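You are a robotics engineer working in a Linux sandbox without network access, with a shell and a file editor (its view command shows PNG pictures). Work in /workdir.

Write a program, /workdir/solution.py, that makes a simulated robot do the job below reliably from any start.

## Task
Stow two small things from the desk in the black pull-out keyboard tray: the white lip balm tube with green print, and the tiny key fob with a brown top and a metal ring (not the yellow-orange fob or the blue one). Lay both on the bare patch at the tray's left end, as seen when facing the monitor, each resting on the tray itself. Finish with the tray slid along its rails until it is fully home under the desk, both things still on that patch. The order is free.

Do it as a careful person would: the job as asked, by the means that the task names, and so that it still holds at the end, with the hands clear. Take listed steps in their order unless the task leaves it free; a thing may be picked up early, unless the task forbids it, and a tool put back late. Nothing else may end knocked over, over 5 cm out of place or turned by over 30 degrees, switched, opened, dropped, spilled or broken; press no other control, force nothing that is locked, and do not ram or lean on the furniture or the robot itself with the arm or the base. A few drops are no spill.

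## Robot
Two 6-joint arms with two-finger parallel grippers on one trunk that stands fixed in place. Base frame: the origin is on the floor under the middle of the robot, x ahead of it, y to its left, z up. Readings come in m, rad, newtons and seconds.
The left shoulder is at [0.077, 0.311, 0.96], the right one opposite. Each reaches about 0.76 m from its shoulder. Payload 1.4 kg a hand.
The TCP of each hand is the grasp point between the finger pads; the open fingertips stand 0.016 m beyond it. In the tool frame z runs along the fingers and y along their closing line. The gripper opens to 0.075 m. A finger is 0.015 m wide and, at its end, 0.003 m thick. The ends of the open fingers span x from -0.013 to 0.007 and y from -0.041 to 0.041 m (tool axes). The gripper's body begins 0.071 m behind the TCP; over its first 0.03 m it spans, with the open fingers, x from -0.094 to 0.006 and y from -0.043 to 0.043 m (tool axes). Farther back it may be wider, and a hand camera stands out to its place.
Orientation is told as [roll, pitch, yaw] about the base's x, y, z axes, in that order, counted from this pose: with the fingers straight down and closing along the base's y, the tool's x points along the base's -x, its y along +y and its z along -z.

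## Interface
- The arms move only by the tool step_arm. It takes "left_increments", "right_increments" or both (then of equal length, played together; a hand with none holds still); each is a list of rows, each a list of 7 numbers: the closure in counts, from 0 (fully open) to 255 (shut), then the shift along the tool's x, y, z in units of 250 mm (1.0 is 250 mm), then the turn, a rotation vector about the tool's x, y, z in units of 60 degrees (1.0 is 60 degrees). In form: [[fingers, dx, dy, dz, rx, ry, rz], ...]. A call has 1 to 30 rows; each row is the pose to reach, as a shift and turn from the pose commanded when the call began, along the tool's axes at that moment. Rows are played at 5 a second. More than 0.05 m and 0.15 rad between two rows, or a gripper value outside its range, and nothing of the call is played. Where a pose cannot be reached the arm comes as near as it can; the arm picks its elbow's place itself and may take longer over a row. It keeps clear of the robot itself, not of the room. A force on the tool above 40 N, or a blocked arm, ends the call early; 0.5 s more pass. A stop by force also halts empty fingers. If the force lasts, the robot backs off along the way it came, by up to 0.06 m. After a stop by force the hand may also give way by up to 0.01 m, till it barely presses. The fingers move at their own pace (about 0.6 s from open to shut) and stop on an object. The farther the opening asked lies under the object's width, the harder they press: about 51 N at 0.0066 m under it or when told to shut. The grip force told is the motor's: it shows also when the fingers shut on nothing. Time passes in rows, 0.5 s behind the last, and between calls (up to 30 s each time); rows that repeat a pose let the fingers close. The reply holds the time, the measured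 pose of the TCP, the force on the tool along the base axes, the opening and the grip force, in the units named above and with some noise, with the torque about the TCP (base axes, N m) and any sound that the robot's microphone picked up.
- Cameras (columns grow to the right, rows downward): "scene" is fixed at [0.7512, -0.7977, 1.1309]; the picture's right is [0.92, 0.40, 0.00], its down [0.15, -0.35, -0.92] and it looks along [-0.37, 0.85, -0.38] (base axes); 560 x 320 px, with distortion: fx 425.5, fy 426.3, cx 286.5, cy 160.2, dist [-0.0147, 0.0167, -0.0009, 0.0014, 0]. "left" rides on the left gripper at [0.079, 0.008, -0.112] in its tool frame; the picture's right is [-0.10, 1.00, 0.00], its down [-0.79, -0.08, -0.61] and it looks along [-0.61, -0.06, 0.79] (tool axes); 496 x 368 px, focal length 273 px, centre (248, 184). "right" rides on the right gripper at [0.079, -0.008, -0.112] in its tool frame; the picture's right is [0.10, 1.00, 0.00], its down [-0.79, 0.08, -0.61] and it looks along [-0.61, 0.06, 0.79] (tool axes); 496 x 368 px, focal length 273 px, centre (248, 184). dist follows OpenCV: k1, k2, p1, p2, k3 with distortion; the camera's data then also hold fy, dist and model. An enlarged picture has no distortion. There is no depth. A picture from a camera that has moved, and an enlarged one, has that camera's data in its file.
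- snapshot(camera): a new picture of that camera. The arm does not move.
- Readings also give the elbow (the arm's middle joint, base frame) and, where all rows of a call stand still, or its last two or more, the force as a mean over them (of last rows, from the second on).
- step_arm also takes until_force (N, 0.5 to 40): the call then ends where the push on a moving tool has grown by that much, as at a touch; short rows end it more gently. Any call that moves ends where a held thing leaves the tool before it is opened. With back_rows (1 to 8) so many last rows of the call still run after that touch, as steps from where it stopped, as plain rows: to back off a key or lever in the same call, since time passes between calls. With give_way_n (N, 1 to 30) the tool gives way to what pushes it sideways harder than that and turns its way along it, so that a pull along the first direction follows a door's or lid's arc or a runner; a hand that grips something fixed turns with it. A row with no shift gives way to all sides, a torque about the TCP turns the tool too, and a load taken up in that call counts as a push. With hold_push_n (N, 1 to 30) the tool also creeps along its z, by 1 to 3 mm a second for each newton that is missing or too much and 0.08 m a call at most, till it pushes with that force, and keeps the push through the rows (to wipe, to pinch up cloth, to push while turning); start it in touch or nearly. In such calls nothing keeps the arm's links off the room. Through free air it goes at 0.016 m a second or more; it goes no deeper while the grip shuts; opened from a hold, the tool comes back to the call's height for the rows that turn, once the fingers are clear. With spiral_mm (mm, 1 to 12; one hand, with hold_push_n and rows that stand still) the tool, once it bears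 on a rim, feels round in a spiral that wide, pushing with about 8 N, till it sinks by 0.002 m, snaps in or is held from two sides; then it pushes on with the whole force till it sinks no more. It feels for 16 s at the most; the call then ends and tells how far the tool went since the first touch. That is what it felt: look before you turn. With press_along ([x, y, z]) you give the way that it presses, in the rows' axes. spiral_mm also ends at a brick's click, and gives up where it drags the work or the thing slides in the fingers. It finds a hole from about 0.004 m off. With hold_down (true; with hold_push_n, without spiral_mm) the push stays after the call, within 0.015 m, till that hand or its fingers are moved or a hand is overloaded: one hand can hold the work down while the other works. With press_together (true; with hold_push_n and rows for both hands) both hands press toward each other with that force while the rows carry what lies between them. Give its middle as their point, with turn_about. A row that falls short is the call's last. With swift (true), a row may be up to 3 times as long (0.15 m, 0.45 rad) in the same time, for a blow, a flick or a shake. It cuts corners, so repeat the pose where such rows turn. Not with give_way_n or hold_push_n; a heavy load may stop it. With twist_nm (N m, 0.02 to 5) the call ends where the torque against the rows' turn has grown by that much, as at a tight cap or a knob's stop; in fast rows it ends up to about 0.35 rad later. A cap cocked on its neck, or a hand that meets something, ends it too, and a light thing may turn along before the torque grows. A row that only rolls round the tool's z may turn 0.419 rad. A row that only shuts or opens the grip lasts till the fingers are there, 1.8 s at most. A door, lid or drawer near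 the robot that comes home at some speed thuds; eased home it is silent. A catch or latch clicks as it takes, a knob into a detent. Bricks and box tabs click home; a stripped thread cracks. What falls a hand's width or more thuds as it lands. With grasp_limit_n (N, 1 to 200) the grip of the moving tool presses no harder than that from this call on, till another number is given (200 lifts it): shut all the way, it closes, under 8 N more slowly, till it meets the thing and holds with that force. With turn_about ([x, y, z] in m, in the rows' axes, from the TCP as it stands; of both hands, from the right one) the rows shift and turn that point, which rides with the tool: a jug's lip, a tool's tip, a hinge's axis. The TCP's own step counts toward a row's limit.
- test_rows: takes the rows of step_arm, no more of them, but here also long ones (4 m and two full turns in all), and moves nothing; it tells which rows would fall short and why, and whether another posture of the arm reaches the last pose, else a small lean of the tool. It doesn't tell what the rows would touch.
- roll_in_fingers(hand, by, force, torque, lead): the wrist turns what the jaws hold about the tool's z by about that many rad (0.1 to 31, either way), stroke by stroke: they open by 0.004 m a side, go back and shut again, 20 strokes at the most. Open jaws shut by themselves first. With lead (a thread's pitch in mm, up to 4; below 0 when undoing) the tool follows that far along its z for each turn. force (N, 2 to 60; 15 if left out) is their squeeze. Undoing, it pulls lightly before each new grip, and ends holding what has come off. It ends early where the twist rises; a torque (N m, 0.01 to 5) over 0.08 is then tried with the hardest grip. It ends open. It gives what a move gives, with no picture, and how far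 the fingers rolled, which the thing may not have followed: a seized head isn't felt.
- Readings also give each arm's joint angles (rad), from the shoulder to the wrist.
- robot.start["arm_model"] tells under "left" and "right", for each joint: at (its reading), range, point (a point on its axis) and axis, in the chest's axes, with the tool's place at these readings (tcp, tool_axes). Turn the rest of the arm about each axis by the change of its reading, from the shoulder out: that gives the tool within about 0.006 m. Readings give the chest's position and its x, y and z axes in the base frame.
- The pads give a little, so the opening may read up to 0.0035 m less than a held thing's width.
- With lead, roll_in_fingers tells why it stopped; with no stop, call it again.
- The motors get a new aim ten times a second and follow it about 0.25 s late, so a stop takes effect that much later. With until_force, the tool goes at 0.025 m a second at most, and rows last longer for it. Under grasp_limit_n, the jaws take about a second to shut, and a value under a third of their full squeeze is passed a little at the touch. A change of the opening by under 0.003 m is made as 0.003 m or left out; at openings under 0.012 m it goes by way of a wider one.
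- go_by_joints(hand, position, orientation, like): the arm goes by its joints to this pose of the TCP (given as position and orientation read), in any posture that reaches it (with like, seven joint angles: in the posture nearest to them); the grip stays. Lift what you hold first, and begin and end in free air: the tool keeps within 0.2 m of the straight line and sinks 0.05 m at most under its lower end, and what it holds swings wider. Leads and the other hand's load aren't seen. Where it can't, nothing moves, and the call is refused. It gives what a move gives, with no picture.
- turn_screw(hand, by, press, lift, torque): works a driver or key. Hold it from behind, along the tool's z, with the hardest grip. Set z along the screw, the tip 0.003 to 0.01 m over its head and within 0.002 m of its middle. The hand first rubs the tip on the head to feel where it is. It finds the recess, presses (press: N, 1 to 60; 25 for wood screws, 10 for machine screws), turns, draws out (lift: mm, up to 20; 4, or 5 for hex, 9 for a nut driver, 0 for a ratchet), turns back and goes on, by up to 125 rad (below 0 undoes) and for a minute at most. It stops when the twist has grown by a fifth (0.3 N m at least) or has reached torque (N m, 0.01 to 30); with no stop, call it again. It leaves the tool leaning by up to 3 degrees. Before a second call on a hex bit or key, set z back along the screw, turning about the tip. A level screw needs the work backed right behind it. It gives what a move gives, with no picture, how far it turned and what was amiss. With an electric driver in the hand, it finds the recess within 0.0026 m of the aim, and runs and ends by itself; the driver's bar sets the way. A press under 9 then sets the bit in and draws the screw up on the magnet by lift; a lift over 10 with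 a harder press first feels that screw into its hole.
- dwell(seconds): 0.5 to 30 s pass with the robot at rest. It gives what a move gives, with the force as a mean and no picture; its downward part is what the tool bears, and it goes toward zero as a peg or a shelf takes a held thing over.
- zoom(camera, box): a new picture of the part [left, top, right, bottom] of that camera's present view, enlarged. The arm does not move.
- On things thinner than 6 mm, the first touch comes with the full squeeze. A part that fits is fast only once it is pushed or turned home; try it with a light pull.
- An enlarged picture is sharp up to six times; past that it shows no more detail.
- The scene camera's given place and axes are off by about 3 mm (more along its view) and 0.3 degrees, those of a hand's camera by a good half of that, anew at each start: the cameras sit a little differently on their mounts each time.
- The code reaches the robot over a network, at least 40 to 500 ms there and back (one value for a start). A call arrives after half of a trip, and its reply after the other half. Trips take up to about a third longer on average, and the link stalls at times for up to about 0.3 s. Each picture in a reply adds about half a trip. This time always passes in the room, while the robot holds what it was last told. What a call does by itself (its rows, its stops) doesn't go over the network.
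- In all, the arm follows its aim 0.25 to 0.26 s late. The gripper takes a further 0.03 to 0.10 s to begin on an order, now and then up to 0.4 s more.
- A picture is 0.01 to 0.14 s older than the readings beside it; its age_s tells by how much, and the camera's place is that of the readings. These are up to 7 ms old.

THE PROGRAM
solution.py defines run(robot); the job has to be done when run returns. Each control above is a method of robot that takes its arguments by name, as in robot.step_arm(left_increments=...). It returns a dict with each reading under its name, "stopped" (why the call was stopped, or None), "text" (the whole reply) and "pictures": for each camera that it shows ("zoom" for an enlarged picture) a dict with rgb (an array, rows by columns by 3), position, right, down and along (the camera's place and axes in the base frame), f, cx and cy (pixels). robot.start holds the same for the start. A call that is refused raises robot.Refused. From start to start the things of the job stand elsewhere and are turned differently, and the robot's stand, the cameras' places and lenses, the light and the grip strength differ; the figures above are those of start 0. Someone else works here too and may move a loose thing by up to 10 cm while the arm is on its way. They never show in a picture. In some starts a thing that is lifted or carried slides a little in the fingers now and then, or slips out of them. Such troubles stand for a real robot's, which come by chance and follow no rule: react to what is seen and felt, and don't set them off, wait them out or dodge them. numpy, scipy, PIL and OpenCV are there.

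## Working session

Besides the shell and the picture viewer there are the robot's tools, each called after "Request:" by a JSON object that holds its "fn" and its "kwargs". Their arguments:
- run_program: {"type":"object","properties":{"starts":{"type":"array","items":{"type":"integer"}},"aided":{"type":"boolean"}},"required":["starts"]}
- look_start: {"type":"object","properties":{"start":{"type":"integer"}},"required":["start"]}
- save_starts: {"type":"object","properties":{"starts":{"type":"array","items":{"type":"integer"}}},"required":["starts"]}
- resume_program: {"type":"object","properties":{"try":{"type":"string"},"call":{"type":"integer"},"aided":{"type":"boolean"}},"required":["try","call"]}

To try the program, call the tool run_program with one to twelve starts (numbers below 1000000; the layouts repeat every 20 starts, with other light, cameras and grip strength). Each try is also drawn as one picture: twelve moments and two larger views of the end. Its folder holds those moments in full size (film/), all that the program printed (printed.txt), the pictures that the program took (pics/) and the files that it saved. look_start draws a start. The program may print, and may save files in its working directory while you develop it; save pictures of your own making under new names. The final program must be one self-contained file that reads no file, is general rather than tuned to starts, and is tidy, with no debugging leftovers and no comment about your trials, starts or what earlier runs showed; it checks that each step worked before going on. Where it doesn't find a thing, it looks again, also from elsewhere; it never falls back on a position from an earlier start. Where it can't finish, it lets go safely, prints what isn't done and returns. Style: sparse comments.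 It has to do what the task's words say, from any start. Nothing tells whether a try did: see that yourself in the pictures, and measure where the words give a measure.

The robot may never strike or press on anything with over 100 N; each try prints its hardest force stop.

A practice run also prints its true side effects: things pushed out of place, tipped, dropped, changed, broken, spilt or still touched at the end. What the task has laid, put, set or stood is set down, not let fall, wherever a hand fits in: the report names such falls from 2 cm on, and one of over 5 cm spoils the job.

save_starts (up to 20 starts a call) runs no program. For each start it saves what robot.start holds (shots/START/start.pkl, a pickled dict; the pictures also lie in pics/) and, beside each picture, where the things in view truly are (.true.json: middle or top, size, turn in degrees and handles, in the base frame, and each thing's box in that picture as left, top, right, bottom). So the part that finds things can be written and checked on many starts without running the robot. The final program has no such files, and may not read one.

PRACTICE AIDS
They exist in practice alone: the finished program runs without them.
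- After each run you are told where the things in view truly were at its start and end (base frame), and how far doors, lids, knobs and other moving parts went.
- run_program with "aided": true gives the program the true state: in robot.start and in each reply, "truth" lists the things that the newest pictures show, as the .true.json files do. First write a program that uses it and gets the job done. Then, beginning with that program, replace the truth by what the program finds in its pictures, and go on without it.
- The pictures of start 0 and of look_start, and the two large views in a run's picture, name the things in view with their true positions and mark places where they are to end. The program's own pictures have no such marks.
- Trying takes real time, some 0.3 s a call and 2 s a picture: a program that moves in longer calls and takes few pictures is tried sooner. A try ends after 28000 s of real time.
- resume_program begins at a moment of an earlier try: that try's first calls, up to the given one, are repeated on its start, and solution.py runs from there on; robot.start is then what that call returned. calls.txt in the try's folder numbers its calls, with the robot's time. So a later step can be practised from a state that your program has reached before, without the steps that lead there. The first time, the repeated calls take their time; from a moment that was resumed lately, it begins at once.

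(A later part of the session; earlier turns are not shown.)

```bash
cd /workdir/dev; cat p3_arm.py
```

```text
# ---------------------------------------------------------------- reach and clearance

# Boxes to keep clear of: (x0, x1, y0, y1, z0, z1).
DESK = np.array([
    (DESK_LEFT, 1.0, DESK_FRONT, 0.8, DESK_TOP - 0.026, DESK_TOP),
    (CLAMP_X - 0.025, CLAMP_X + 0.025, DESK_FRONT - 0.006, 0.145, 0.61, DESK_TOP + 0.005),
    (BOARD_LEFT, 0.7, 0.095, 0.2, DESK_TOP, 0.75),
    (BOARD_LEFT, 0.7, 0.2, 0.5, DESK_TOP, 0.81),
])
TRAY = np.array([
    (TRAY_LEFT, 0.62, TRAY_FRONT, 0.21, TRAY_TOP - 0.02, TRAY_TOP),
    (TRAY_LEFT, 0.62, TRAY_FRONT, -0.092, TRAY_TOP, 0.575),
    (KEYBOARD_LEFT, 0.43, -0.08, 0.06, TRAY_TOP, 0.606),
])
CLUTTER = np.array([
    (-0.145, 0.0, 0.275, 0.365, DESK_TOP, 0.724),  # remote control
    (-0.44, -0.305, 0.34, 0.545, DESK_TOP, 0.745),  # microphone, with a margin: foot, pole, boom
    (-0.42, -0.33, 0.37, 0.485, DESK_TOP, 1.0),
    (-0.425, -0.34, 0.26, 0.7, 0.975, 1.035),
    (-0.215, -0.06, 0.475, 0.7, DESK_TOP, 0.97),  # speaker
])
# The robot's own shoulder plate and column, in the base frame.
TRUNK = np.array([(-0.2, 0.16, -0.5, 0.5, 0.79, 0.86), (-0.1, 0.08, -0.08, 0.08, 0.0, 1.4)])
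# Balls (x, y, z, radius) round the hand without its fingertips, in the tool's frame.
HAND = np.array(
    [(x, y, z, 0.012) for x in (-0.082, -0.044, -0.005) for y in (-0.04, 0.0, 0.04) for z in (-0.067, -0.092)]
    + [(-0.044, 0.0, z, 0.036) for z in (-0.125, -0.165)]
    + [(0.079, 0.0, -0.112, 0.02), (0.035, 0.0, -0.12, 0.01)]
    + [(x, y, z, 0.006) for x, z in ((0.0, -0.025), (-0.03, -0.025), (-0.05, -0.045)) for y in (-0.03, 0.03)])
FINGERTIPS = np.array([(0.0, y, 0.004, 0.012) for y in (-0.02, 0.02)])
# Poses are those of this point between the pads, in the tool's frame. It rests this high when the tips touch.
PINCH = np.array([-0.001, 0.0, 0.010])
PINCH_HEIGHT = 0.008
TIP_CORNERS = np.array([(-0.004, 0.0, 0.006), (0.007, 0.0, 0.006)])
OPEN, AJAR, SHUT = 0.075, 0.042, 0.0
# The readings can't be trusted with the elbow straighter than this (rad).
LEAST_BEND = 0.7


def box_distance(points, boxes):
    beyond = np.maximum(boxes[:, 0::2] - points[..., None, :], points[..., None, :] - boxes[:, 1::2])
    return (np.linalg.norm(np.maximum(beyond, 0), axis=-1) + np.minimum(beyond.max(-1), 0)).min(-1)


def drawn(pose, up, back=0.0):
    """The pose raised, and drawn back along the fingers."""
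    position, rot = pose
    return position + up * UP - back * rot[..., 2], rot


def between(a, b, shares):
    """Poses at these shares of the straight way from a to b."""
    share = shares[:, None]
    return a[0] + share * (b[0] - a[0]), turn(share * rotvec(b[1] @ a[1].T)) @ a[1]


class Chain:
    """An arm's kinematics, for many poses at once, in the base frame."""

    def __init__(self, start, side):
        model = start["arm_model"][side]
        chest, axes = np.array(start["chest position"]), np.array(start["chest axes"])
        self.at = np.array(model["at"])
        self.low, self.high = np.array(model["range"]).T
        self.points = chest + np.array(model["point"]) @ axes
        self.axes = np.array(model["axis"]) @ axes
        self.tcp = chest + np.array(model["tcp"]) @ axes
        self.tool = (np.array(model["tool_axes"]) @ axes).T

    def forward(self, joints):
        """TCP, tool axes, and each joint's point and axis."""
        rot, shift = np.tile(np.eye(3), (len(joints), 1, 1)), np.zeros((len(joints), 3))
        points, axes = [], []
        for point, axis, change in zip(self.points, self.axes, (joints - self.at).T):
            points.append(rot @ point + shift)
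            axes.append(rot @ axis)
            rot = rot @ turn(change[:, None] * axis)
            shift = points[-1] - rot @ point
        return rot @ self.tcp + shift, rot @ self.tool, np.stack(points, 1), np.stack(axes, 1)

    def solve(self, positions, rotations):
        """Joint points, the elbow's bend, and whether each pose is reached away from the limits."""
        spare = np.minimum(0.06, (self.high - self.low) / 2)
        low, high = self.low + spare, self.high - spare
        low[3] = LEAST_BEND
        joints = np.tile([self.at[0], 1.0, 0.0, 1.5, 0.0, np.pi / 2, 0.0], (len(positions), 1))
        for _ in range(25):
            tcp, rot, points, axes = self.forward(joints)
            error = np.hstack([positions - tcp, 0.2 * rotvec(rotations @ rot.transpose(0, 2, 1))])
            jacobian = np.concatenate([np.cross(axes, tcp[:, None] - points), 0.2 * axes], -1)
            step = np.linalg.solve(jacobian @ jacobian.transpose(0, 2, 1) + 1e-4 * np.eye(7), jacobian @ error[..., None])
            joints = np.clip(joints + np.clip(step[..., 0], -0.4, 0.4), low, high)
        return points, joints[:, 3], np.linalg.norm(error, axis=1) < 0.001


class Arm:
    """One arm. A pose is (position of the pinch point, tool axes) in the desk's frame."""

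    def __init__(self, robot, side):
        self.robot, self.side = robot, side
        self.frame, self.room = BASE, np.vstack([DESK, TRAY, CLUTTER])
        self.chain = Chain(robot.start, side)
        self.reply = robot.start
        self.command = self.measured()
        self.opening = OPEN
        tcp, rot = self.command
        self.camera = View(robot.start["pictures"][side], Frame(tcp + rot @ PINCH, rot))

    def read(self, name):
        return self.reply[f"{self.side}_{name}"]

    def measured(self):
        return np.array(self.read("position")), Rotation.from_euler("xyz", self.read("orientation")).as_matrix() @ FINGERS_DOWN

    def from_base(self, tcp, rot):
        return self.frame.point(tcp + rot @ PINCH), self.frame.axes.T @ rot

    def to_base(self, position, rot):
        rot = self.frame.axes @ rot
        return position @ self.frame.axes.T + self.frame.origin - rot @ PINCH, rot

    @property
    def pose(self):
        return self.from_base(*self.measured())

    @property
    def aim(self):
        return self.from_base(*self.command)

    @property
    def force(self):
        return np.array(self.read("force")) @ self.frame.axes

    @property
    def width(self):
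        return self.read("gripper_width")

    def clearance(self, positions, rotations, tips=False, stretch=False):
        """Distance of arm and hand from the room for each pose, or of the elbow from its limit; -1 out of reach."""
        tcp, rot = self.to_base(positions, rotations)
        joints, bend, reached = self.chain.solve(tcp, rot)
        hand = np.vstack([HAND, FINGERTIPS]) if tips else HAND
        forearm = [joints[:, 3] + share * (joints[:, 4] - joints[:, 3]) for share in np.linspace(0, 1, 6)]
        balls = np.concatenate([tcp[:, None] + hand[:, :3] @ rot.transpose(0, 2, 1), np.stack(forearm + [joints[:, 5]], 1)], 1)
        radii = np.append(hand[:, 3], np.full(7, 0.042))
        distance = (np.minimum(box_distance(self.frame.point(balls), self.room), box_distance(balls, TRUNK)) - radii).min(1)
        if stretch:
            distance = np.minimum(distance, 0.13 * (bend - LEAST_BEND))
        return np.where(reached, distance, -1.0)

    def choose(self, positions, rotations, cost, retreats=()):
        """The cheapest pose that is clear, also when drawn (up, back) from there. A millimetre of room is worth 1."""
        positions = np.broadcast_to(positions, (len(cost), 3))
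        order = np.argsort(cost)
        best, pose = np.inf, None
        for first in range(0, len(order), 400):
            batch = order[first:first + 400]
            if cost[batch[0]] >= best:
                break
            room = self.clearance(positions[batch], rotations[batch], stretch=True)
            for retreat in retreats:
                free = (room > 0.006) & (cost[batch] + 1000 * np.maximum(0.03 - room, 0) < best)
                if free.any():
                    away = drawn((positions[batch[free]], rotations[batch[free]]), *retreat)
                    room[free] = np.minimum(room[free], self.clearance(*away, tips=True))
            total = np.where(room > 0.006, cost[batch] + 1000 * np.maximum(0.03 - room, 0), np.inf)
            if total.min() < best:
                best, index = total.min(), batch[total.argmin()]
                pose = positions[index], rotations[index]
        return pose

    def near(self, position, rot):
        """A clear pose at this position, turned as little as may be from these axes."""
        twists = np.radians(np.column_stack(combinations(np.arange(-28, 29, 4), np.arange(-28, 29, 4), np.arange(-40, 41, 10))))
        return self.choose(np.array(position), turn(twists) @ rot, np.linalg.norm(twists * [50, 50, 20], axis=1))

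    def play(self, positions, rotations, openings=None, **options):
        """Command these poses, five a second. False if the robot stopped early."""
        tcp, rot = self.to_base(positions, rotations)
        openings = np.full(len(tcp), self.opening) if openings is None else openings
        for first in range(0, len(tcp), 30):
            part = slice(first, first + 30)
            origin, axes = self.command
            rows = np.column_stack([255 * (1 - openings[part] / OPEN), (tcp[part] - origin) @ axes / 0.25,
                                    rotvec(axes.T @ rot[part]) / (np.pi / 3)])
            self.reply = self.robot.step_arm(**{f"{self.side}_increments": rows.tolist()}, **options)
            if self.reply["stopped"]:
                self.command = self.measured()
                return False
            self.command = tcp[part][-1], rot[part][-1]
        return True

    def move(self, goal, speed=0.12):
        """Take the command to the goal along a straight line, easing in and out."""
        start = self.aim
        seconds = max(np.linalg.norm(goal[0] - start[0]) / speed, np.linalg.norm(rotvec(goal[1] @ start[1].T)) / 0.45)
        count = int(np.ceil(seconds * 7.5 + 0.01))
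        share = np.arange(1, count + 1) / count
        return self.play(*between(start, goal, share * share * (3 - 2 * share)))

    def shift(self, offset, speed=0.08):
        position, rot = self.aim
        return self.move((position + offset, rot), speed)

    def settle(self, goal, tolerance=0.002):
        """The joints are soft: command past the goal till the readings agree with it."""
        for _ in range(6):
            (position, rot), (aimed, aimed_rot) = self.pose, self.aim
            error, twist = goal[0] - position, goal[1] @ rot.T
            if np.abs(error).max() < tolerance and np.linalg.norm(rotvec(twist)) < 0.03:
                break
            if np.linalg.norm(aimed - position) > 0.03 or not self.move((aimed + error, twist @ aimed_rot), 0.06):
                return False
        return True

    def route(self, goal, area):
        """Waypoints of a clear way to the goal: straight, or by one or two poses in the area."""
        start = self.aim
        ends = self.clearance(np.array([start[0], goal[0]]), np.array([start[1], goal[1]]), tips=True)
        if ends[1] < 0.004:
            return None
        wanted = 0.03 if ends[0] < -0.5 else min(0.03, ends.min() - 0.003)

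        def room(a, b):
            pairs = [between(p, q, np.linspace(0.07, 0.93, 13)) for p, q in zip(a, b)]
            return self.clearance(*map(np.concatenate, zip(*pairs)), tips=True).reshape(len(pairs), -1).min(1)

        def length(a, b):
            return np.linalg.norm(a[0] - b[0]) + 0.1 * np.linalg.norm(rotvec(a[1] @ b[1].T))

        direct = room([start], [goal])[0]
        if direct >= wanted:
            return [goal]
        random = np.random.default_rng(0)
        places = random.uniform(area[0::2], area[1::2], (1500, 3))
        outward = places - self.frame.point(self.chain.points[0])
        headings = np.degrees(np.arctan2(outward[:, 1], outward[:, 0])) + random.uniform(-100, 100, len(places))
        rotations = tool(headings, random.uniform(-5, 50, len(places)), random.uniform(-20, 20, len(places)))
        free = np.flatnonzero(self.clearance(places, rotations, tips=True) >= wanted)
        vias = sorted(((places[i], rotations[i]) for i in free), key=lambda via: length(start, via) + length(via, goal))[:200]
        ways = [(direct, [goal])]
        if vias:
            out, home = room([start] * len(vias), vias), room(vias, [goal] * len(vias))
            ways += [(min(a, b), [via, goal]) for a, b, via in zip(out, home, vias)]
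            if max(way[0] for way in ways) < wanted:
                best_out, best_home = (np.argsort(-np.minimum(side, wanted), kind="stable")[:12] for side in (out, home))
                first, second = combinations(best_out, best_home)
                link = room([vias[i] for i in first], [vias[i] for i in second])
                ways += [(min(out[i], c, home[j]), [vias[i], vias[j], goal]) for i, j, c in zip(first, second, link)]
        best, way = max(ways, key=lambda way: min(way[0], wanted))
        return way if best >= min(wanted, 0.008) else None

    def travel(self, goal, area=(-0.6, 0.1, -0.3, 0.3, 0.76, 1.12), speed=0.15):
        way = self.route(goal, area)
        return way is not None and all(self.move(pose, speed) for pose in way)

    def set_opening(self, opening, rows=2, **options):
        """A tilted hand rises as it opens, so that its lower finger keeps its height."""
        position, rot = self.aim
        openings = np.append(np.linspace(min(self.width, OPEN), opening, rows)[1:], opening)
        rises = np.maximum(openings - self.width, 0) * abs(rot[2, 1]) * 0.7
        self.opening = opening
        return self.play(position + np.outer(rises, UP), np.tile(rot, (rows, 1, 1)), openings, **options)

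    def lift(self, height):
        position, rot = self.aim
        return self.move((np.append(position[:2], self.pose[0][2] + height + 0.008), rot), 0.08)

    def touch_down(self, lowest):
        """Go down in small steps till the tool stops following. Returns the height felt under the tips, or None."""
        heights, pushes = [self.pose[0][2]], [self.force[2]]
        while heights[-1] > lowest and len(heights) < 40:
            if not self.shift(-0.003 * UP):
                return None
            heights.append(self.pose[0][2])
            pushes.append(self.force[2])
            stalled = len(heights) > 3 and heights[-4] - heights[-1] < 0.0025
            if stalled and pushes[-1] > 3.5 and self.aim[0][2] < heights[-1] - 0.009:
                self.shift((heights[-1] + 0.001 - self.aim[0][2]) * UP)
                position, rot = self.pose
                return position[2] + (TIP_CORNERS @ rot[2]).min() - abs(rot[2, 1]) * self.width / 2
        return None

    def look(self, at=None):
        """A picture from the hand's camera; enlarged round a point if one is given."""
        if at is None:
            return View(self.robot.snapshot(camera=self.side)["pictures"][self.side], self.frame)
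        position, rot = self.pose
        size = np.array(self.camera.rgb.shape[1::-1])
        corner = np.clip(self.camera.pixels((at - position) @ rot) - size / 4, 0, size / 2)
        box = [int(value) for value in (*corner, *(corner + size / 2))]
        return View(self.robot.zoom(camera=self.side, box=box)["pictures"]["zoom"], self.frame)
```

```bash
cd /workdir/dev; cat p4_job.py
```

```text
# ---------------------------------------------------------------- the job

DESK_AREA = (DESK_LEFT - 0.05, 0.07, DESK_FRONT - 0.035, 0.48)
TRAY_AREA = (TRAY_LEFT - 0.03, 0.2, TRAY_FRONT - 0.03, 0.16)
DESK_LOOKOUTS = [(-0.2, 0.04, 0.85), (-0.3, 0.1, 0.85), (-0.1, 0.13, 0.85), (-0.22, 0.2, 0.83), (-0.33, 0.02, 0.83)]
TRAY_LOOKOUTS = [(-0.03, -0.11, 0.635), (-0.04, -0.13, 0.68), (0.0, -0.06, 0.68)]
LOW_OVER_DESK = (DESK_LEFT + 0.04, -0.02, DESK_FRONT + 0.03, 0.3, DESK_TOP + 0.06, DESK_TOP + 0.09)
BEFORE_TRAY = (-0.05, 0.3, -0.35, -0.05, 0.7, 1.0)
HIGH_HOVER, LOW_HOVER = (0.04, 0.05), (0.032, 0.012)
CARRY_HEIGHT = DESK_TOP + 0.053
GRIP_FORCE = 20


def gaps(points, others):
    """Least distance, seen from above, from each set of points to the others."""
    return np.linalg.norm(points[..., None, :2] - others[:, :2], axis=-1).min((-1, -2))


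def finger_marks(positions, rotations):
    tips = np.array([(x, side * (AJAR / 2 + 0.003), 0.0) for x in (-0.008, 0.006) for side in (-1, 1)])
    return positions[..., None, :] + tips @ rotations.transpose(0, 2, 1)


def patch_margin(points):
    return (PATCH - np.abs(points[..., :2])).min((-1, -2))


def bearing(axes):
    return np.arctan2(axes[..., 1, 0], axes[..., 0, 0])


class Job:
    def __init__(self, robot):
        self.robot = robot
        self.left, self.right = Arm(robot, "left"), Arm(robot, "right")
        self.things = [Fob(), Balm()]
        self.seen = {}
        self.lost = {}  # where a thing was last known to be
        self.laid = {}  # for a thing set down in the tray: the pose to see it from, and the height felt there
        self.tray_level = TRAY_TOP + 0.005
        self.holding = False
        self.home, self.doubt = TRAY_FRONT + TRAY_TRAVEL - 0.005, 0.035  # where the pushing fingers should end
        self.drags = [0.0]  # the forces at which the tray has slid
        self.tray_home = False

    def do(self):
        self.locate_desk()
        self.locate_tray()
        for _ in range(10):
            if self.unstowed():
                self.stow(self.unstowed()[0])
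        if self.unstowed():
            raise Trouble("too many tries")
        if not self.left.travel((np.array([-0.27, 0.02, 0.88]), tool(70, 10))):
            raise Trouble("the left hand couldn't make room")
        self.close_tray()

    def unstowed(self):
        def stowed(thing):
            seen = self.seen.get(thing)
            if not (thing in self.laid and seen and seen.in_tray):
                return False
            foot = seen.place(thing.FOOT)
            crowded = thing is list(self.laid)[-1] and gaps(foot, self.neighbour(thing, True)) < 0.004
            return patch_margin(foot) > 0.002 and not crowded

        return [thing for thing in self.things if not stowed(thing)]

    def neighbour(self, thing, in_tray):
        """The other thing's footprint, if it lies on this surface."""
        other = next(t for t in self.things if t is not thing)
        seen = self.seen.get(other)
        return seen.place(other.FOOT) if seen and seen.in_tray == in_tray else np.full((1, 3), 9.0)

    # ------------------------------------------------------------ looking

    def locate_desk(self):
        frame = find_desk(self.robot.start["pictures"]["scene"])
        for camera in ("scene", "right", "left"):
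            if frame is None:
                (self.left if camera == "left" else self.right).shift(0.05 * UP)
                frame = find_desk(self.robot.snapshot(camera=camera)["pictures"][camera])
        if frame is None:
            raise Trouble("the desk wasn't found")
        self.left.frame = self.right.frame = frame
        if not self.right.travel(self.right.from_base(np.array([0.25, -0.4, 0.98]), FINGERS_DOWN)):
            raise Trouble("the right hand couldn't make room")

    def look_from(self, place, heading, pitch):
        pose = self.left.near(place, tool(heading, pitch))
        return self.left.look() if pose and self.left.travel(pose) else None

    def locate_tray(self):
        """The left arm reads wrongly at the end of its reach: tie its frame to the tray as its own camera sees it."""
        arm, total = self.left, np.zeros(2)
        for place in [TRAY_LOOKOUTS[i] for i in (0, 0, 1, 0, 1)]:
            view = self.look_from(place, 90, 5)
            shift = view and find_tray(view)
            if shift is not None:
                total += shift
                arm.frame = arm.frame.shifted(*shift)
                arm.room = np.vstack([DESK, TRAY, CLUTTER - np.repeat([*total, 0.0], 2)])
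                if np.linalg.norm(shift) < 0.02:
                    return
        raise Trouble("the tray wasn't found")

    def spot(self, thing, view):
        found = [thing.find(view, DESK_TOP, DESK_AREA), thing.find(view, self.tray_level, TRAY_AREA)] if view else []
        seen = max(filter(None, found), key=lambda seen: seen.score, default=None)
        return seen and self.note(thing, seen)

    def note(self, thing, seen):
        """Keep a sighting. Where it hardly shows which way the fob points, an earlier one may tell."""
        old = self.seen.get(thing)
        if old and old.sureness > seen.sureness < 0.08 and np.linalg.norm(old.xy - seen.xy) < 0.04:
            seen.angle, seen.sureness = old.angle + wrap(seen.angle - old.angle, np.pi / 2), old.sureness
        self.seen[thing] = seen
        return seen

    def forget(self, thing):
        if thing in self.seen:
            self.lost[thing] = self.seen.pop(thing).middle

    def glance(self, thing):
        return self.spot(thing, self.left.look(self.seen[thing].middle)) or self.spot(thing, self.left.look())

    def search(self, thing):
        lookouts = [(place, 70, 15) for place in DESK_LOOKOUTS] + [(place, 90, 5) for place in TRAY_LOOKOUTS]
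        if thing in self.lost:
            lookouts.sort(key=lambda lookout: np.linalg.norm(lookout[0] - self.lost[thing] - [-0.02, -0.08, 0.12]))
        for lookout in lookouts + [(place, heading - 50, pitch) for place, heading, pitch in lookouts]:
            view = self.look_from(*lookout)
            for other in self.things:
                if other not in self.seen:
                    self.spot(other, view)
            if thing in self.seen:
                return self.seen[thing]
        raise Trouble(f"the {thing.name} wasn't found")

    def check(self, thing):
        """Look where a thing that was set down lies now."""
        viewpoint, self.tray_level = self.laid[thing]
        if not (thing in self.seen and self.left.travel(viewpoint) and self.glance(thing)):
            self.forget(thing)
            self.search(thing)

    # ------------------------------------------------------------ picking up

    def plan_grasp(self, thing, seen):
        flips, slews, pitches, rolls = combinations([0, 180], thing.SLEWS, np.arange(-8, 45, 4), np.arange(-20, 21, 5))
        headings = np.degrees(seen.angle) + flips + slews
        rotations = tool(headings, pitches, rolls)
        crowding = np.maximum(0.008 - gaps(finger_marks(seen.middle, rotations), self.neighbour(thing, seen.in_tray)), 0)
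        turning = np.linalg.norm(rotvec(rotations @ self.left.pose[1].T), axis=1)
        grazing = 0.1 * np.maximum(pitches - 24, 0) ** 2  # a low camera judges distance badly
        cost = (0.5 * np.abs(pitches - thing.PITCH) + grazing + 0.8 * np.abs(rolls) + 0.05 * rolls ** 2
                + 0.7 * np.abs(slews) + 3 * turning + 3 * np.abs(wrap(np.radians(headings - 55))) + 1000 * crowding)
        way_out = (0.17, 0.0) if seen.in_tray else (0.05, 0.0)
        return self.left.choose(seen.middle, rotations, cost, [LOW_HOVER, way_out])

    def hover(self, thing, seen):
        """Bring the fingers just over the thing, looking anew at each stage. Returns where it lies."""
        stage = HIGH_HOVER
        for _ in range(7):
            grasp = self.plan_grasp(thing, seen)
            pose = grasp and (drawn(grasp, *stage) if stage is LOW_HOVER else self.left.near(*drawn(grasp, *stage)))
            if not pose or not self.left.travel(pose):
                return None
            before, seen = seen, self.glance(thing)
            if not seen:
                return None
            moved = np.linalg.norm(seen.xy - before.xy)
            if stage is LOW_HOVER and moved < 0.02 and abs(wrap(seen.angle - before.angle, np.pi)) < 0.3:
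                return seen
            stage = LOW_HOVER if moved < 0.05 else HIGH_HOVER
        return None

    def straddle(self, thing, seen):
        """Set the fingertips down on either side of the thing. Returns where it lies."""
        arm = self.left
        grasp = self.plan_grasp(thing, seen)
        if not grasp or not arm.move(drawn(grasp, 0.032)):
            return None
        position, rot = drawn(grasp, 0.022)
        for _ in range(4):
            level = arm.settle((position, rot)) and arm.touch_down(seen.level - 0.012)
            if not level:
                return None
            pinch = arm.pose[0]
            found = thing.find(arm.look(pinch), level, pinch[[0, 0, 1, 1]] + [-0.06, 0.06, -0.06, 0.06])
            if not found:
                return None
            self.note(thing, found)
            along, across, _ = np.abs((found.middle - pinch) @ spin(bearing(rot)))
            if along < thing.SLACK and across < 0.006:
                return found
            if across > 0.015:
                return None
            position = np.append(found.xy, pinch[2] + 0.008)
            arm.lift(0.012)
        return None

    def grips(self):
        return 0.009 < self.left.width < 0.023

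    def pick(self, thing):
        """Returns the thing's axes in the tool's frame and how far its middle lies along its x from the pinch, or None."""
        arm = self.left
        if arm.opening != AJAR:
            arm.set_opening(AJAR)
        seen = self.hover(thing, self.seen.get(thing) or self.search(thing))
        seen = seen and self.straddle(thing, seen)
        if not seen:
            return None
        pinch, rot = arm.pose
        axes = spin(seen.angle + wrap(bearing(rot) - seen.angle, np.pi / 2))  # the jaws turn it square
        self.laid.pop(thing, None)
        arm.set_opening(SHUT, grasp_limit_n=GRIP_FORCE)
        self.holding = self.grips()
        return (rot.T @ axes, (seen.middle - pinch) @ axes[:, 0]) if self.holding else None

    # ------------------------------------------------------------ setting down

    def plan_place(self, thing, held, offset):
        headings, pitches, rolls, spots = combinations(
            np.arange(-30, 121, 10), np.arange(0, 49, 4), np.arange(-12, 29, 4), np.arange(len(thing.SPOTS)))
        rotations = tool(headings, pitches, rolls)
        axes = rotations @ held
        foot = (thing.FOOT + [offset, 0.0, 0.0]) @ spin(bearing(axes)).transpose(0, 2, 1)
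        middles = (foot.min(1) + foot.max(1))[:, :2] / 2
        positions = np.column_stack([thing.SPOTS[spots] - middles, np.full(len(foot), TRAY_TOP + PINCH_HEIGHT)])
        foot = foot + positions[:, None]
        there = self.neighbour(thing, True)
        to_come = [Sighting(*t.SPOTS[0], np.pi / 2, TRAY_TOP, 0.0).place(t.FOOT) for t in self.unstowed() if t is not thing]
        gap = np.minimum(gaps(foot, np.vstack([there] + to_come)), gaps(finger_marks(positions, rotations), there) + 0.004)
        margin = patch_margin(foot)
        cost = (thing.awkwardness(axes) + 0.4 * np.abs(rolls)
                + 900 * np.maximum(0.022 - gap, 0) + 600 * np.maximum(0.024 - margin, 0)
                + 4000 * np.maximum(0.012 - np.minimum(gap, margin), 0))
        return self.left.choose(positions, rotations, cost, [(up, 0.0) for up in (0.05, 0.08, 0.11, 0.17)])

    def carry(self, place):
        """Stay low over the desk, and never over the floor beside the tray."""
        arm = self.left
        position, rot = arm.pose
        if position[2] > HALFWAY:
            if not (arm.lift(CARRY_HEIGHT - position[2]) and self.grips()):
                return False
            edge = arm.near((-0.015, DESK_FRONT + 0.03, CARRY_HEIGHT + 0.012), place[1])
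            if not (edge and arm.travel(edge, LOW_OVER_DESK) and arm.move((np.append(place[0][:2], CARRY_HEIGHT), place[1]))):
                return False
        elif not (arm.lift(0.035) and arm.move(drawn(place, 0.06))):
            return False
        return arm.move(drawn(place, 0.045)) and arm.settle(drawn(place, 0.034), 0.003) and self.grips()

    def let_go(self):
        """Set down what is held, part the fingers slowly and lift them straight up."""
        arm = self.left
        position, rot = arm.pose
        if self.holding and self.grips():
            level = DESK_TOP if position[1] > DESK_FRONT and position[2] > HALFWAY else TRAY_TOP
            arm.move((np.append(position[:2], min(position[2], level + 0.04)), rot), 0.06)
            arm.touch_down(level - 0.012)
        self.holding = False
        if arm.opening < AJAR:
            arm.set_opening(AJAR, rows=6)
        arm.lift(0.045)

    def stow(self, thing):
        held = self.pick(thing)
        place = held and self.plan_place(thing, *held)
        level = place and self.carry(place) and self.left.touch_down(TRAY_TOP - 0.012)
        if level and self.grips():
            self.holding = False
            self.let_go()
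            self.seen[thing] = Sighting(*place[0][:2], bearing(place[1] @ held[0]), level, 0.0, 0.08)
            self.laid[thing] = self.left.aim, level
            for laid in reversed(self.laid):
                self.check(laid)
        else:
            self.forget(thing)
            if held:
                self.lost[thing] = self.left.pose[0]
            self.let_go()

    # ------------------------------------------------------------ the tray

    def plan_push(self):
        """The pose of the shut fingers for each y on the way; they level out to pass under the desk."""
        def pose(x, first, last, y):
            share = np.clip((y - TRAY_FRONT) / (TRAY_TRAVEL - 0.02), 0, 1)
            return np.stack(np.broadcast_arrays(x, y, TRAY_TOP), -1), tool(90, first + share * (last - first))

        options = combinations(np.arange(0.02, 0.21, 0.02), np.arange(40, 65, 4), np.arange(69, 88, 3))
        ys = np.linspace(TRAY_FRONT - 0.05, TRAY_FRONT + TRAY_TRAVEL + 0.02, 8)
        room = np.min([self.right.clearance(*pose(*options, y), stretch=True) for y in ys], 0)
        best = np.argmax(np.minimum(room, 0.035) - 0.02 * np.abs(options[0] - 0.08) + 1e-4 * options[1])
        if room[best] < 0.008:
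            raise Trouble("the tray is out of reach")
        return lambda y: pose(*(values[best] for values in options), y)

    def feel_tray(self):
        """The height at which to push the tray's thin front edge, felt from above beside the keyboard."""
        arm = self.right
        spot = arm.near((0.025, TRAY_FRONT + 0.02, TRAY_TOP + 0.045), tool(90, 45))
        if not (spot and arm.travel(drawn(spot, 0.06), BEFORE_TRAY) and arm.move(spot) and arm.settle(spot, 0.003)):
            raise Trouble("the right hand didn't get to the tray")
        level = arm.touch_down(TRAY_TOP - 0.012) or TRAY_TOP
        arm.lift(0.02)
        return level - 0.007

    def push(self, pose, height):
        """Push on till the tray stands at its stop. False if the fingers slide off its edge, or it sticks."""
        arm, step, still = self.right, 0.007, 0
        for _ in range(100):
            aimed, before = arm.aim[0], arm.pose[0]
            # The soft arm gives way downward under the push: aim higher by a share of its lag.
            rise = np.interp(aimed[1] - before[1], [0.0, 0.025, 0.125], [0.0, 0.017, 0.045]) + height - before[2]
            went = arm.move((np.array([aimed[0], aimed[1] + step, height + rise]), pose(before[1] + step)[1]), 1.3 * step)
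            _, y, z = arm.pose[0]
            lag, force = arm.aim[0][1] - y, -arm.force[1]
            if abs(z - height) > 0.012 or lag > 0.12 or y > self.home + 0.05:
                return False
            if self.doubt > 0.015 and lag > 0.009 and y < TRAY_FRONT + 0.03:
                self.home, self.doubt = y + TRAY_TRAVEL + 0.005, 0.015
            still = 0 if y - before[1] > 0.4 * step else still + 1
            under_way = not still and y > self.home - TRAY_TRAVEL + 0.012
            if under_way and force > np.median(self.drags[-7:]) - 5:
                self.drags.append(force)
            at_stop = still and force > np.median(self.drags[-7:]) + max(9.5 - 1.5 * still, 4)
            short = self.home - self.doubt - y
            if not went or force > 32 or at_stop and short < 0:
                return short < 0
            step = 0.02 if under_way and short > 0.025 else 0.007 if short > 0.008 else 0.004
        return False

    def close_tray(self):
        arm = self.right
        arm.set_opening(SHUT, grasp_limit_n=GRIP_FORCE)
        height = self.feel_tray()
        arm.room = np.vstack([DESK, CLUTTER])
        pose, y = self.plan_push(), TRAY_FRONT - 0.035

        def at(y, z):
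            position, rot = pose(y)
            return np.append(position[:2], z), rot

        if not arm.move(at(y, height + 0.04)):
            raise Trouble("the right hand didn't get before the tray")
        for _ in range(4):
            if not (arm.move(at(y, height), 0.06) and arm.settle(at(y, height))):
                break
            self.tray_home = self.push(pose, height)
            _, y, z = arm.pose[0]
            height += 0.004 * np.sign(height - z) * (abs(height - z) > 0.008)
            y -= 0.045
            arm.move(at(y, z), 0.06)
            if self.tray_home:
                break
        arm.move(at(min(y - 0.02, TRAY_FRONT + 0.07), height))
        if not self.tray_home:
            raise Trouble("the tray didn't slide all the way")


def run(robot):
    job = Job(robot)
    try:
        job.do()
        print("Done: the key fob and the lip balm lie on the patch, and the tray is home.")
    except (Trouble, robot.Refused) as trouble:
        undone = [f"the {thing.name} isn't stowed" for thing in job.unstowed()] + ["the tray isn't home"]
        print(f"Not done ({trouble}): {', '.join(undone)}.")
        if job.holding:
            job.let_go()
```

```bash
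cd /workdir; ls runs/010_start36 runs/010_start36/film runs/010_start36/pics | head -80; cat runs/010_start36/printed.txt; sed -n 85,112p runs/010_start36/trace.txt; cat dev/wrap.py
```

```text
runs/010_start36:
calls.txt
film
film.png
log.pkl
pics
printed.txt
solution.py
trace.txt

runs/010_start36/film:
00_0s.png
01_25s.png
02_36s.png
03_56s.png
04_72s.png
05_84s.png
06_103s.png
07_116s.png
08_144s.png
09_170s.png
10_190s.png
11_222s.png

runs/010_start36/pics:
000_left.json
000_left.png
000_right.json
000_right.png
000_scene.json
000_scene.png
004_left.json
004_left.png
006_left.json
006_left.png
010_left.json
010_left.png
012_zoom.json
012_zoom.png
015_zoom.json
015_zoom.png
017_zoom.json
017_zoom.png
034_zoom.json
034_zoom.png
049_zoom.json
049_zoom.png
074_zoom.json
074_zoom.png
078_zoom.json
078_zoom.png
081_zoom.json
081_zoom.png
094_zoom.json
094_zoom.png
116_zoom.json
116_zoom.png
120_zoom.json
120_zoom.png
   !! 149 ['heard: thud']
   !! 151 ['stopped in row 5 (right hand): the force on the tool passed its limit at 40 N (the readings are from after the stop); the commanded pose is now the measured one']
Done: the key fob and the lip balm lie on the patch, and the tray is home.
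true origin in final frame [-0.0211  0.0258  0.568 ]
[121 t164.8] touch_down(0.5559999999999999) -> 0.5674267388885817 @[ 0.0262 -0.0959  0.5766](90,46,-0) d[-1. -2. -0.] F[-0.  2. -3.] w0.0 |fob [-0.0116  0.1192  0.573 ] yaw 143 tilt 3 |balm [-0.0422 -0.0159  0.576 ] yaw 84 tilt 90
  push [122] @[ 0.0252 -0.0998  0.6024](89,45,-0) d[-0.  2.  2.] F[ 1.  1. -3.] tray 0.24
[122 t166.0] feel_tray() -> 0.5604267388885817
  push [123] @[ 0.0208 -0.1496  0.6038](90,52,-0) d[-1. -3. -3.] F[-0.  1.  2.] tray 0.24
  push [124] @[ 0.0205 -0.1499  0.5627](90,52,-0) d[-0. -3. -2.] F[ 1. -1.  1.] tray 0.24
  push [125] @[ 0.0197 -0.1534  0.5603](90,52,0) d[-0. -3. -2.] F[-0.  1.  1.] tray 0.24
[125 t170.6] settle([ 0.02   -0.153   0.5604](90,52,0)) -> True @[ 0.0197 -0.1534  0.5603](90,52,0) d[-0. -3. -2.] F[-0.  1.  1.] w0.0
  push [126] @[ 0.0196 -0.1508  0.5604](90,52,0) d[-0.  2.  0.] F[-0. -1. -2.] tray 0.24
  push [127] @[ 0.018  -0.1466  0.5586](90,52,-0) d[2. 4. 3.] F[-1. -1. -2.] tray 0.24
  push [128] @[ 0.0178 -0.1383  0.5628](90,52,-0) d[2. 3. 3.] F[ 0. -1. -3.] tray 0.24
  push [129] @[ 0.0188 -0.1363  0.5629](90,52,-0) d[ 1.  8. -3.] F[-1. -8.  7.] tray 0.24
  push [130] @[ 0.0186 -0.1359  0.563 ](89,51,-1) d[ 1. 15.  1.] F[  0. -13.  10.] tray 0.2399
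  push [131] @[ 0.0181 -0.1354  0.5631](88,50,-1) d[ 1. 21.  5.] F[  1. -14.  11.] tray 0.2399
  push [132] @[ 0.018  -0.1351  0.5634](88,48,-1) d[ 1. 28.  9.] F[ -0. -15.  12.] tray 0.2398
  push [133] @[ 0.018  -0.1346  0.5638](87,47,-2) d[ 1. 35. 11.] F[  0. -17.  15.] tray 0.2398
  push [134] @[ 0.0178 -0.1312  0.564 ](87,47,-2) d[ 2. 38. 13.] F[ -1. -19.  17.] tray 0.2365
  push [135] @[ 0.0178 -0.1229  0.5641](87,47,-2) d[ 2. 37. 13.] F[  0. -19.  16.] tray 0.228
  push [136] @[ 0.0176 -0.1169  0.5641](86,47,-2) d[ 2. 38. 13.] F[ -1. -19.  16.] tray 0.2222
  push [137] @[ 0.0175 -0.0963  0.5638](86,48,-3) d[ 2. 37. 14.] F[ -1. -16.  18.] tray 0.2015
  push [138] @[ 0.0176 -0.0734  0.5638](86,52,-4) d[ 2. 34. 14.] F[  0. -20.  19.] tray 0.1785
  push [139] @[ 0.0177 -0.0486  0.5631](86,56,-4) d[ 2. 29. 14.] F[  0. -18.  17.] tray 0.1538
  push [140] @[ 0.0179 -0.0251  0.5627](86,60,-4) d[ 2. 26. 13.] F[ -2. -19.  17.] tray 0.1305
  push [141] @[ 0.0178 -0.004   0.5622](86,63,-5) d[ 2. 25. 13.] F[ -1. -19.  16.] tray 0.1094
  push [142] @[0.0181 0.0178 0.5624](86,66,-4) d[ 1. 23. 13.] F[ -3. -20.  16.] tray 0.0878
  push [143] @[0.018  0.0405 0.5619](86,70,-5) d[ 2. 20. 12.] F[ -2. -18.  13.] tray 0.0654
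  push [144] @[0.0178 0.0629 0.5616](86,74,-5) d[ 2. 18. 11.] F[ -2. -19.  12.] tray 0.0432
  push [145] @[0.0176 0.0847 0.5612](87,78,-5) d[ 2. 16. 10.] F[ -2. -18.  12.] tray 0.0216
  push [146] @[0.0179 0.0931 0.5612](88,79,-3) d[ 2. 15.  9.] F[ -2. -19.  13.] tray 0.0133


# ---- development logging
import pickle, time, traceback
np.set_printoptions(precision=4, suppress=True, linewidth=200)
_LOG = []
_S = {}
def _truth(name):
    t = _S.get("truth") or []
    if isinstance(t, dict): t = t.get("things", [])
    f = _S["job"].left.frame
    out = None
    for x in t:
        if x["name"] == name and "centre" in x:
            out = [f.point(x["centre"]), x.get("yaw"), x.get("tilt"), x.get("now")]
    return out
def _t():
    fb, f, b, c = (_truth(n) for n in ("brown key fob's button", "brown key fob", "lip balm", "lip balm cap"))
    s = ""
    if f: s += f" |fob {fb[0] if fb else f[0]} yaw {(f[1]-45+180)%360-180:.0f} tilt {f[2]}" + (f" btn {fb[3]}" if fb and abs(fb[3])>0.0005 else "")
    if b and c: s += f" |balm {b[0]*0.74+c[0]*0.26} yaw {np.degrees(np.arctan2(*(b[0]-c[0])[1::-1])):.0f} tilt {b[2]}"
    return s
def _ang(rot):
    h, p, r = Rotation.from_matrix(rot @ FINGERS_DOWN).as_euler("ZYX", degrees=True)
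    return f"({h:.0f},{-p:.0f},{-r:.0f})"
def _fmt(v):
    if isinstance(v, Sighting): return f"S({v.x:.4f} {v.y:.4f} {np.degrees(wrap(v.angle)):.0f} lv{v.level:.4f} sc{v.score:.2f} su{v.sureness:.2f})"
    if isinstance(v, tuple) and len(v) == 2 and getattr(v[1], "shape", 0) == (3, 3): return f"{v[0]}{_ang(v[1])}"
    if isinstance(v, Thing): return v.name
    if isinstance(v, View): return "view"
    if isinstance(v, np.ndarray) and v.ndim > 1: return "arr"
    return str(v)[:80]
class _Proxy:
    def __init__(s, robot):
        s.r, s.start, s.Refused, s.n = robot, robot.start, robot.Refused, 0
        _S["truth"] = robot.start.get("truth"); _LOG.append(("start", {}, robot.start, None))
    def __getattr__(s, name):
        def call(**kw):
            r = getattr(s.r, name)(**kw); s.n += 1; _S["n"] = s.n
            if r.get("truth"): _S["truth"] = r["truth"]
            _S["clock"] = r.get("clock", _S.get("clock"))
            f = _S["job"].left.frame
            _LOG.append((name, kw, r, (f.origin, f.axes)))
            extra = [l for l in r["text"].split("\n") if l.startswith(("heard", "stopped")) or "short" in l or "reach" in l]
            if extra: print("   !!", s.n, extra)
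            return r
        return call
def _spy(cls, name, state=False, truth=False):
    f = getattr(cls, name)
    def g(self, *a, **k):
        t = time.process_time(); r = f(self, *a, **k); t = time.process_time() - t
        arm = self if isinstance(self, Arm) else None
        st = f" @{_fmt(arm.pose)} d{np.round((arm.aim[0]-arm.pose[0])*1000)} F{np.round(arm.force)} w{arm.width}" if state else ""
        print(f"[{_S.get('n',0)} t{_S.get('clock',0)}] {name}({', '.join(_fmt(x) for x in a[:2] if not isinstance(x, np.ndarray) or x.size<4)}) -> {_fmt(r)}{st}{_t() if truth else ''}" + (f" cpu{t:.1f}" if t > 1 else ""))
        return r
    setattr(cls, name, g)
for _n in ("travel", "settle", "touch_down", "set_opening"): _spy(Arm, _n, True, _n in ("touch_down", "set_opening"))
for _n in ("spot", "check", "straddle", "let_go"): _spy(Job, _n, truth=True)
for _n in ("plan_place", "carry", "locate_tray", "hover", "feel_tray", "push", "search", "pick"): _spy(Job, _n)
_find_tray = find_tray
def find_tray(view):
    r = _find_tray(view)
    print("find_tray", r, match(view, greyness(view.rgb), CORNER_PATTERN, TRAY_TOP, (TRAY_LEFT, TRAY_FRONT), np.radians(np.arange(-8, 9)), 0.06, 0.001))
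    return r
_init = Job.__init__
def _i(self, robot): _S["job"] = self; _init(self, robot)
Job.__init__ = _i
_move = Arm.move
def _m(self, *a, **k):
    r = _move(self, *a, **k)
    if self.side == "right" and self.pose[0][2] < 0.62:
        t = _truth("keyboard tray")
        print(f"  push [{_S['n']}] @{_fmt(self.pose)} d{np.round((self.aim[0]-self.pose[0])*1000)} F{np.round(self.force)} tray {t[3] if t else None}")
    return r
Arm.move = _m
_run = run
def run(robot):
    try:
        import contextlib, io
        buf = io.StringIO()
        try:
            with contextlib.redirect_stdout(buf):
                _run(_Proxy(robot))
        finally:
            open("trace.txt", "w").write(buf.getvalue())
            print("\n".join([l for l in buf.getvalue().split("\n") if l.startswith(("   !!", "Done", "Not done")) or "-> False" in l or ("-> None" in l and "let_go" not in l and "locate_" not in l and "check(" not in l)][-12:])[-1500:])
        for x in (robot.start.get("truth") or []):
            if "top" in x and x["name"] == "keyboard tray": print("true origin in final frame", _S["job"].left.frame.point(x["top"]))
    except Exception:
        traceback.print_exc(); print(traceback.format_exc())
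    finally:
        pickle.dump(_LOG, open("log.pkl", "wb"))
```

```bash
cd /workdir; sed -n 55,125p runs/010_start31/trace.txt; cat dev/lib.py dev/mont.py
```

```text
[90 t122.8] check(lip balm) -> None |fob [0.015 0.025 0.581] yaw 152 tilt 3 |balm [-0.0293 -0.0311  0.576 ] yaw 88 tilt 90
[92 t130.5] travel([0.0087 0.017  0.636 ](-20,12,-12)) -> True @[0.0058 0.0161 0.6323](-20,11,-12) d[3. 1. 4.] F[-5.  0.  1.] w0.0416
[93 t130.5] spot(key fob, view) -> S(-0.0092 0.0627 146 lv0.5761 sc0.89 su0.04) |fob [-0.0081  0.0739  0.581 ] yaw 145 tilt 3 |balm [-0.0293 -0.0311  0.576 ] yaw 88 tilt 90
[93 t130.5] check(key fob) -> None |fob [-0.0081  0.0739  0.581 ] yaw 145 tilt 3 |balm [-0.0293 -0.0311  0.576 ] yaw 88 tilt 90
[93 t130.5] hover(key fob, S(-0.0092 0.0627 146 lv0.5761 sc0.89 su0.04)) -> None
[93 t130.5] pick(key fob) -> None
[94 t132.5] let_go() -> None |fob [-0.0081  0.0739  0.581 ] yaw 145 tilt 3 |balm [-0.0293 -0.0311  0.576 ] yaw 88 tilt 90
[96 t140.2] travel([ 0.   -0.06  0.68](90,5,-0)) -> True @[-0.0039 -0.0569  0.6734](90,5,-1) d[ 4. -3.  7.] F[ 5. -0. -1.] w0.0416
[97 t140.2] spot(key fob, view) -> S(-0.0049 0.0569 146 lv0.5761 sc0.93 su0.21) |fob [-0.0109  0.0895  0.573 ] yaw 145 tilt 3 |balm [-0.0293 -0.0311  0.576 ] yaw 88 tilt 90
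[97 t140.2] search(key fob) -> S(-0.0049 0.0569 146 lv0.5761 sc0.93 su0.21)
[97 t140.2] hover(key fob, S(-0.0049 0.0569 146 lv0.5761 sc0.93 su0.21)) -> None
[97 t140.2] pick(key fob) -> None
[98 t142.2] let_go() -> None |fob [-0.0109  0.0895  0.573 ] yaw 145 tilt 3 |balm [-0.0293 -0.0311  0.576 ] yaw 88 tilt 90
[99 t143.5] travel([ 0.   -0.06  0.68](90,5,-0)) -> True @[ 0.0014 -0.0574  0.6867](90,5,0) d[-1. -3. -7.] F[-1. -1.  1.] w0.0416
[100 t143.5] spot(key fob, view) -> S(-0.0047 0.0559 149 lv0.5761 sc0.94 su0.23) |fob [-0.0109  0.0895  0.573 ] yaw 145 tilt 3 |balm [-0.0293 -0.0311  0.576 ] yaw 88 tilt 90
[100 t143.5] search(key fob) -> S(-0.0047 0.0559 149 lv0.5761 sc0.94 su0.23)
[100 t143.5] hover(key fob, S(-0.0047 0.0559 149 lv0.5761 sc0.94 su0.23)) -> None
[100 t143.5] pick(key fob) -> None
[101 t145.7] let_go() -> None |fob [-0.0109  0.0895  0.573 ] yaw 145 tilt 3 |balm [-0.0293 -0.0311  0.576 ] yaw 88 tilt 90
[102 t147.0] travel([ 0.   -0.06  0.68](90,5,-0)) -> True @[ 0.0018 -0.0573  0.6874](90,5,0) d[-2. -3. -7.] F[-3.  1.  1.] w0.0416
[103 t147.0] spot(key fob, view) -> S(-0.0045 0.0556 147 lv0.5761 sc0.95 su0.23) |fob [-0.0109  0.0895  0.573 ] yaw 145 tilt 3 |balm [-0.0293 -0.0311  0.576 ] yaw 88 tilt 90
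[103 t147.0] search(key fob) -> S(-0.0045 0.0556 147 lv0.5761 sc0.95 su0.23)
[104 t150.8] travel([-0.0047  0.0187  0.6579](116,40,18)) -> True @[-0.0016  0.0196  0.6621](116,40,18) d[-3. -1. -4.] F[ 5. -1. -1.] w0.0416
[105 t150.8] spot(key fob, view) -> S(0.0004 0.0530 153 lv0.5761 sc0.90 su0.16) |fob [-0.0081  0.0739  0.581 ] yaw 145 tilt 3 |balm [-0.0293 -0.0311  0.576 ] yaw 88 tilt 90
[105 t150.8] hover(key fob, S(-0.0045 0.0556 147 lv0.5761 sc0.95 su0.23)) -> None
[105 t150.8] pick(key fob) -> None
[106 t153.0] let_go() -> None |fob [-0.0081  0.0739  0.581 ] yaw 145 tilt 3 |balm [-0.0293 -0.0311  0.576 ] yaw 88 tilt 90
[107 t156.3] travel([ 0.   -0.06  0.68](90,5,-0)) -> True @[ 0.0036 -0.0615  0.6869](90,5,1) d[-4.  1. -7.] F[-3. -0.  2.] w0.0416
[108 t156.3] spot(key fob, view) -> S(-0.0055 0.0580 147 lv0.5761 sc0.94 su0.22) |fob [-0.0109  0.0895  0.573 ] yaw 145 tilt 3 |balm [-0.0293 -0.0311  0.576 ] yaw 88 tilt 90
[108 t156.3] search(key fob) -> S(-0.0055 0.0580 147 lv0.5761 sc0.94 su0.22)
[108 t156.3] hover(key fob, S(-0.0055 0.0580 147 lv0.5761 sc0.94 su0.22)) -> None
[108 t156.3] pick(key fob) -> None
[109 t158.5] let_go() -> None |fob [-0.0109  0.0895  0.573 ] yaw 145 tilt 3 |balm [-0.0293 -0.0311  0.576 ] yaw 88 tilt 90
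[110 t160.0] travel([ 0.   -0.06  0.68](90,5,-0)) -> True @[ 0.0043 -0.0605  0.6874](90,5,1) d[-4.  0. -7.] F[ 5. -1. -0.] w0.0416
[111 t160.0] spot(key fob, view) -> S(-0.0048 0.0582 155 lv0.5761 sc0.92 su0.23) |fob [-0.0109  0.0895  0.573 ] yaw 145 tilt 3 |balm [-0.0293 -0.0311  0.576 ] yaw 88 tilt 90
[111 t160.0] search(key fob) -> S(-0.0048 0.0582 155 lv0.5761 sc0.92 su0.23)
[111 t160.0] hover(key fob, S(-0.0048 0.0582 155 lv0.5761 sc0.92 su0.23)) -> None
[111 t160.0] pick(key fob) -> None
[112 t162.3] let_go() -> None |fob [-0.0109  0.0895  0.573 ] yaw 145 tilt 3 |balm [-0.0293 -0.0311  0.576 ] yaw 88 tilt 90
[113 t163.7] travel([ 0.   -0.06  0.68](90,5,-0)) -> True @[ 0.0003 -0.0601  0.6859](90,5,0) d[-0.  0. -6.] F[-10.   0.   3.] w0.0416
[114 t163.7] spot(key fob, view) -> S(-0.0051 0.0576 147 lv0.5761 sc0.94 su0.22) |fob [-0.0109  0.0895  0.573 ] yaw 145 tilt 3 |balm [-0.0293 -0.0311  0.576 ] yaw 88 tilt 90
[114 t163.7] search(key fob) -> S(-0.0051 0.0576 147 lv0.5761 sc0.94 su0.22)
[114 t163.7] hover(key fob, S(-0.0051 0.0576 147 lv0.5761 sc0.94 su0.22)) -> None
[114 t163.7] pick(key fob) -> None
[115 t165.9] let_go() -> None |fob [-0.0109  0.0895  0.573 ] yaw 145 tilt 3 |balm [-0.0293 -0.0311  0.576 ] yaw 88 tilt 90
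[116 t167.2] travel([ 0.   -0.06  0.68](90,5,-0)) -> True @[ 0.0013 -0.0599  0.6836](90,5,0) d[-1. -0. -4.] F[ 3. -1. -1.] w0.0416
[117 t167.2] spot(key fob, view) -> S(-0.0051 0.0580 152 lv0.5761 sc0.93 su0.22) |fob [-0.0109  0.0895  0.573 ] yaw 145 tilt 3 |balm [-0.0293 -0.0311  0.576 ] yaw 88 tilt 90
[117 t167.2] search(key fob) -> S(-0.0051 0.0580 152 lv0.5761 sc0.93 su0.22)
[117 t167.2] hover(key fob, S(-0.0051 0.0580 152 lv0.5761 sc0.93 su0.22)) -> None
[117 t167.2] pick(key fob) -> None
[118 t169.5] let_go() -> None |fob [-0.0109  0.0895  0.573 ] yaw 145 tilt 3 |balm [-0.0293 -0.0311  0.576 ] yaw 88 tilt 90
Not done (too many tries): the key fob isn't stowed, the tray isn't home.
import sys; sys.path.insert(0,'/workdir/dev')
import glob
for _f in sorted(glob.glob('/workdir/dev/p[0-4]_*.py')): exec(compile(open(_f).read(),_f,'exec'))
import geo
np.set_printoptions(precision=4,suppress=True,linewidth=160)
class Fake:
    class Refused(Exception): pass
    def __init__(s,n): s.start=geo.load(n)
def trueframe(n):
    O=geo.origin(n); return BASE.shifted(O[0],O[1],-np.pi/4)
import sys,cv2,numpy as np,glob
out=sys.argv[1]; cols=int(sys.argv[2]); sc=float(sys.argv[3]); fs=sys.argv[4:]
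ims=[cv2.imread(f) for f in fs]
H=max(i.shape[0] for i in ims);W=max(i.shape[1] for i in ims)
t=[]
for f,i in zip(fs,ims):
    c=np.zeros((H,W,3),np.uint8); c[:i.shape[0],:i.shape[1]]=i
    c=cv2.resize(c,None,fx=sc,fy=sc,interpolation=cv2.INTER_AREA if sc<1 else cv2.INTER_CUBIC)
    cv2.putText(c,'/'.join(f.split('/')[-3::2])[-30:],(3,12),0,0.4,(0,255,255),1); t.append(c)
while len(t)%cols: t.append(t[0]*0)
cv2.imwrite(out,np.vstack([np.hstack(t[i:i+cols]) for i in range(0,len(t),cols)]))
```

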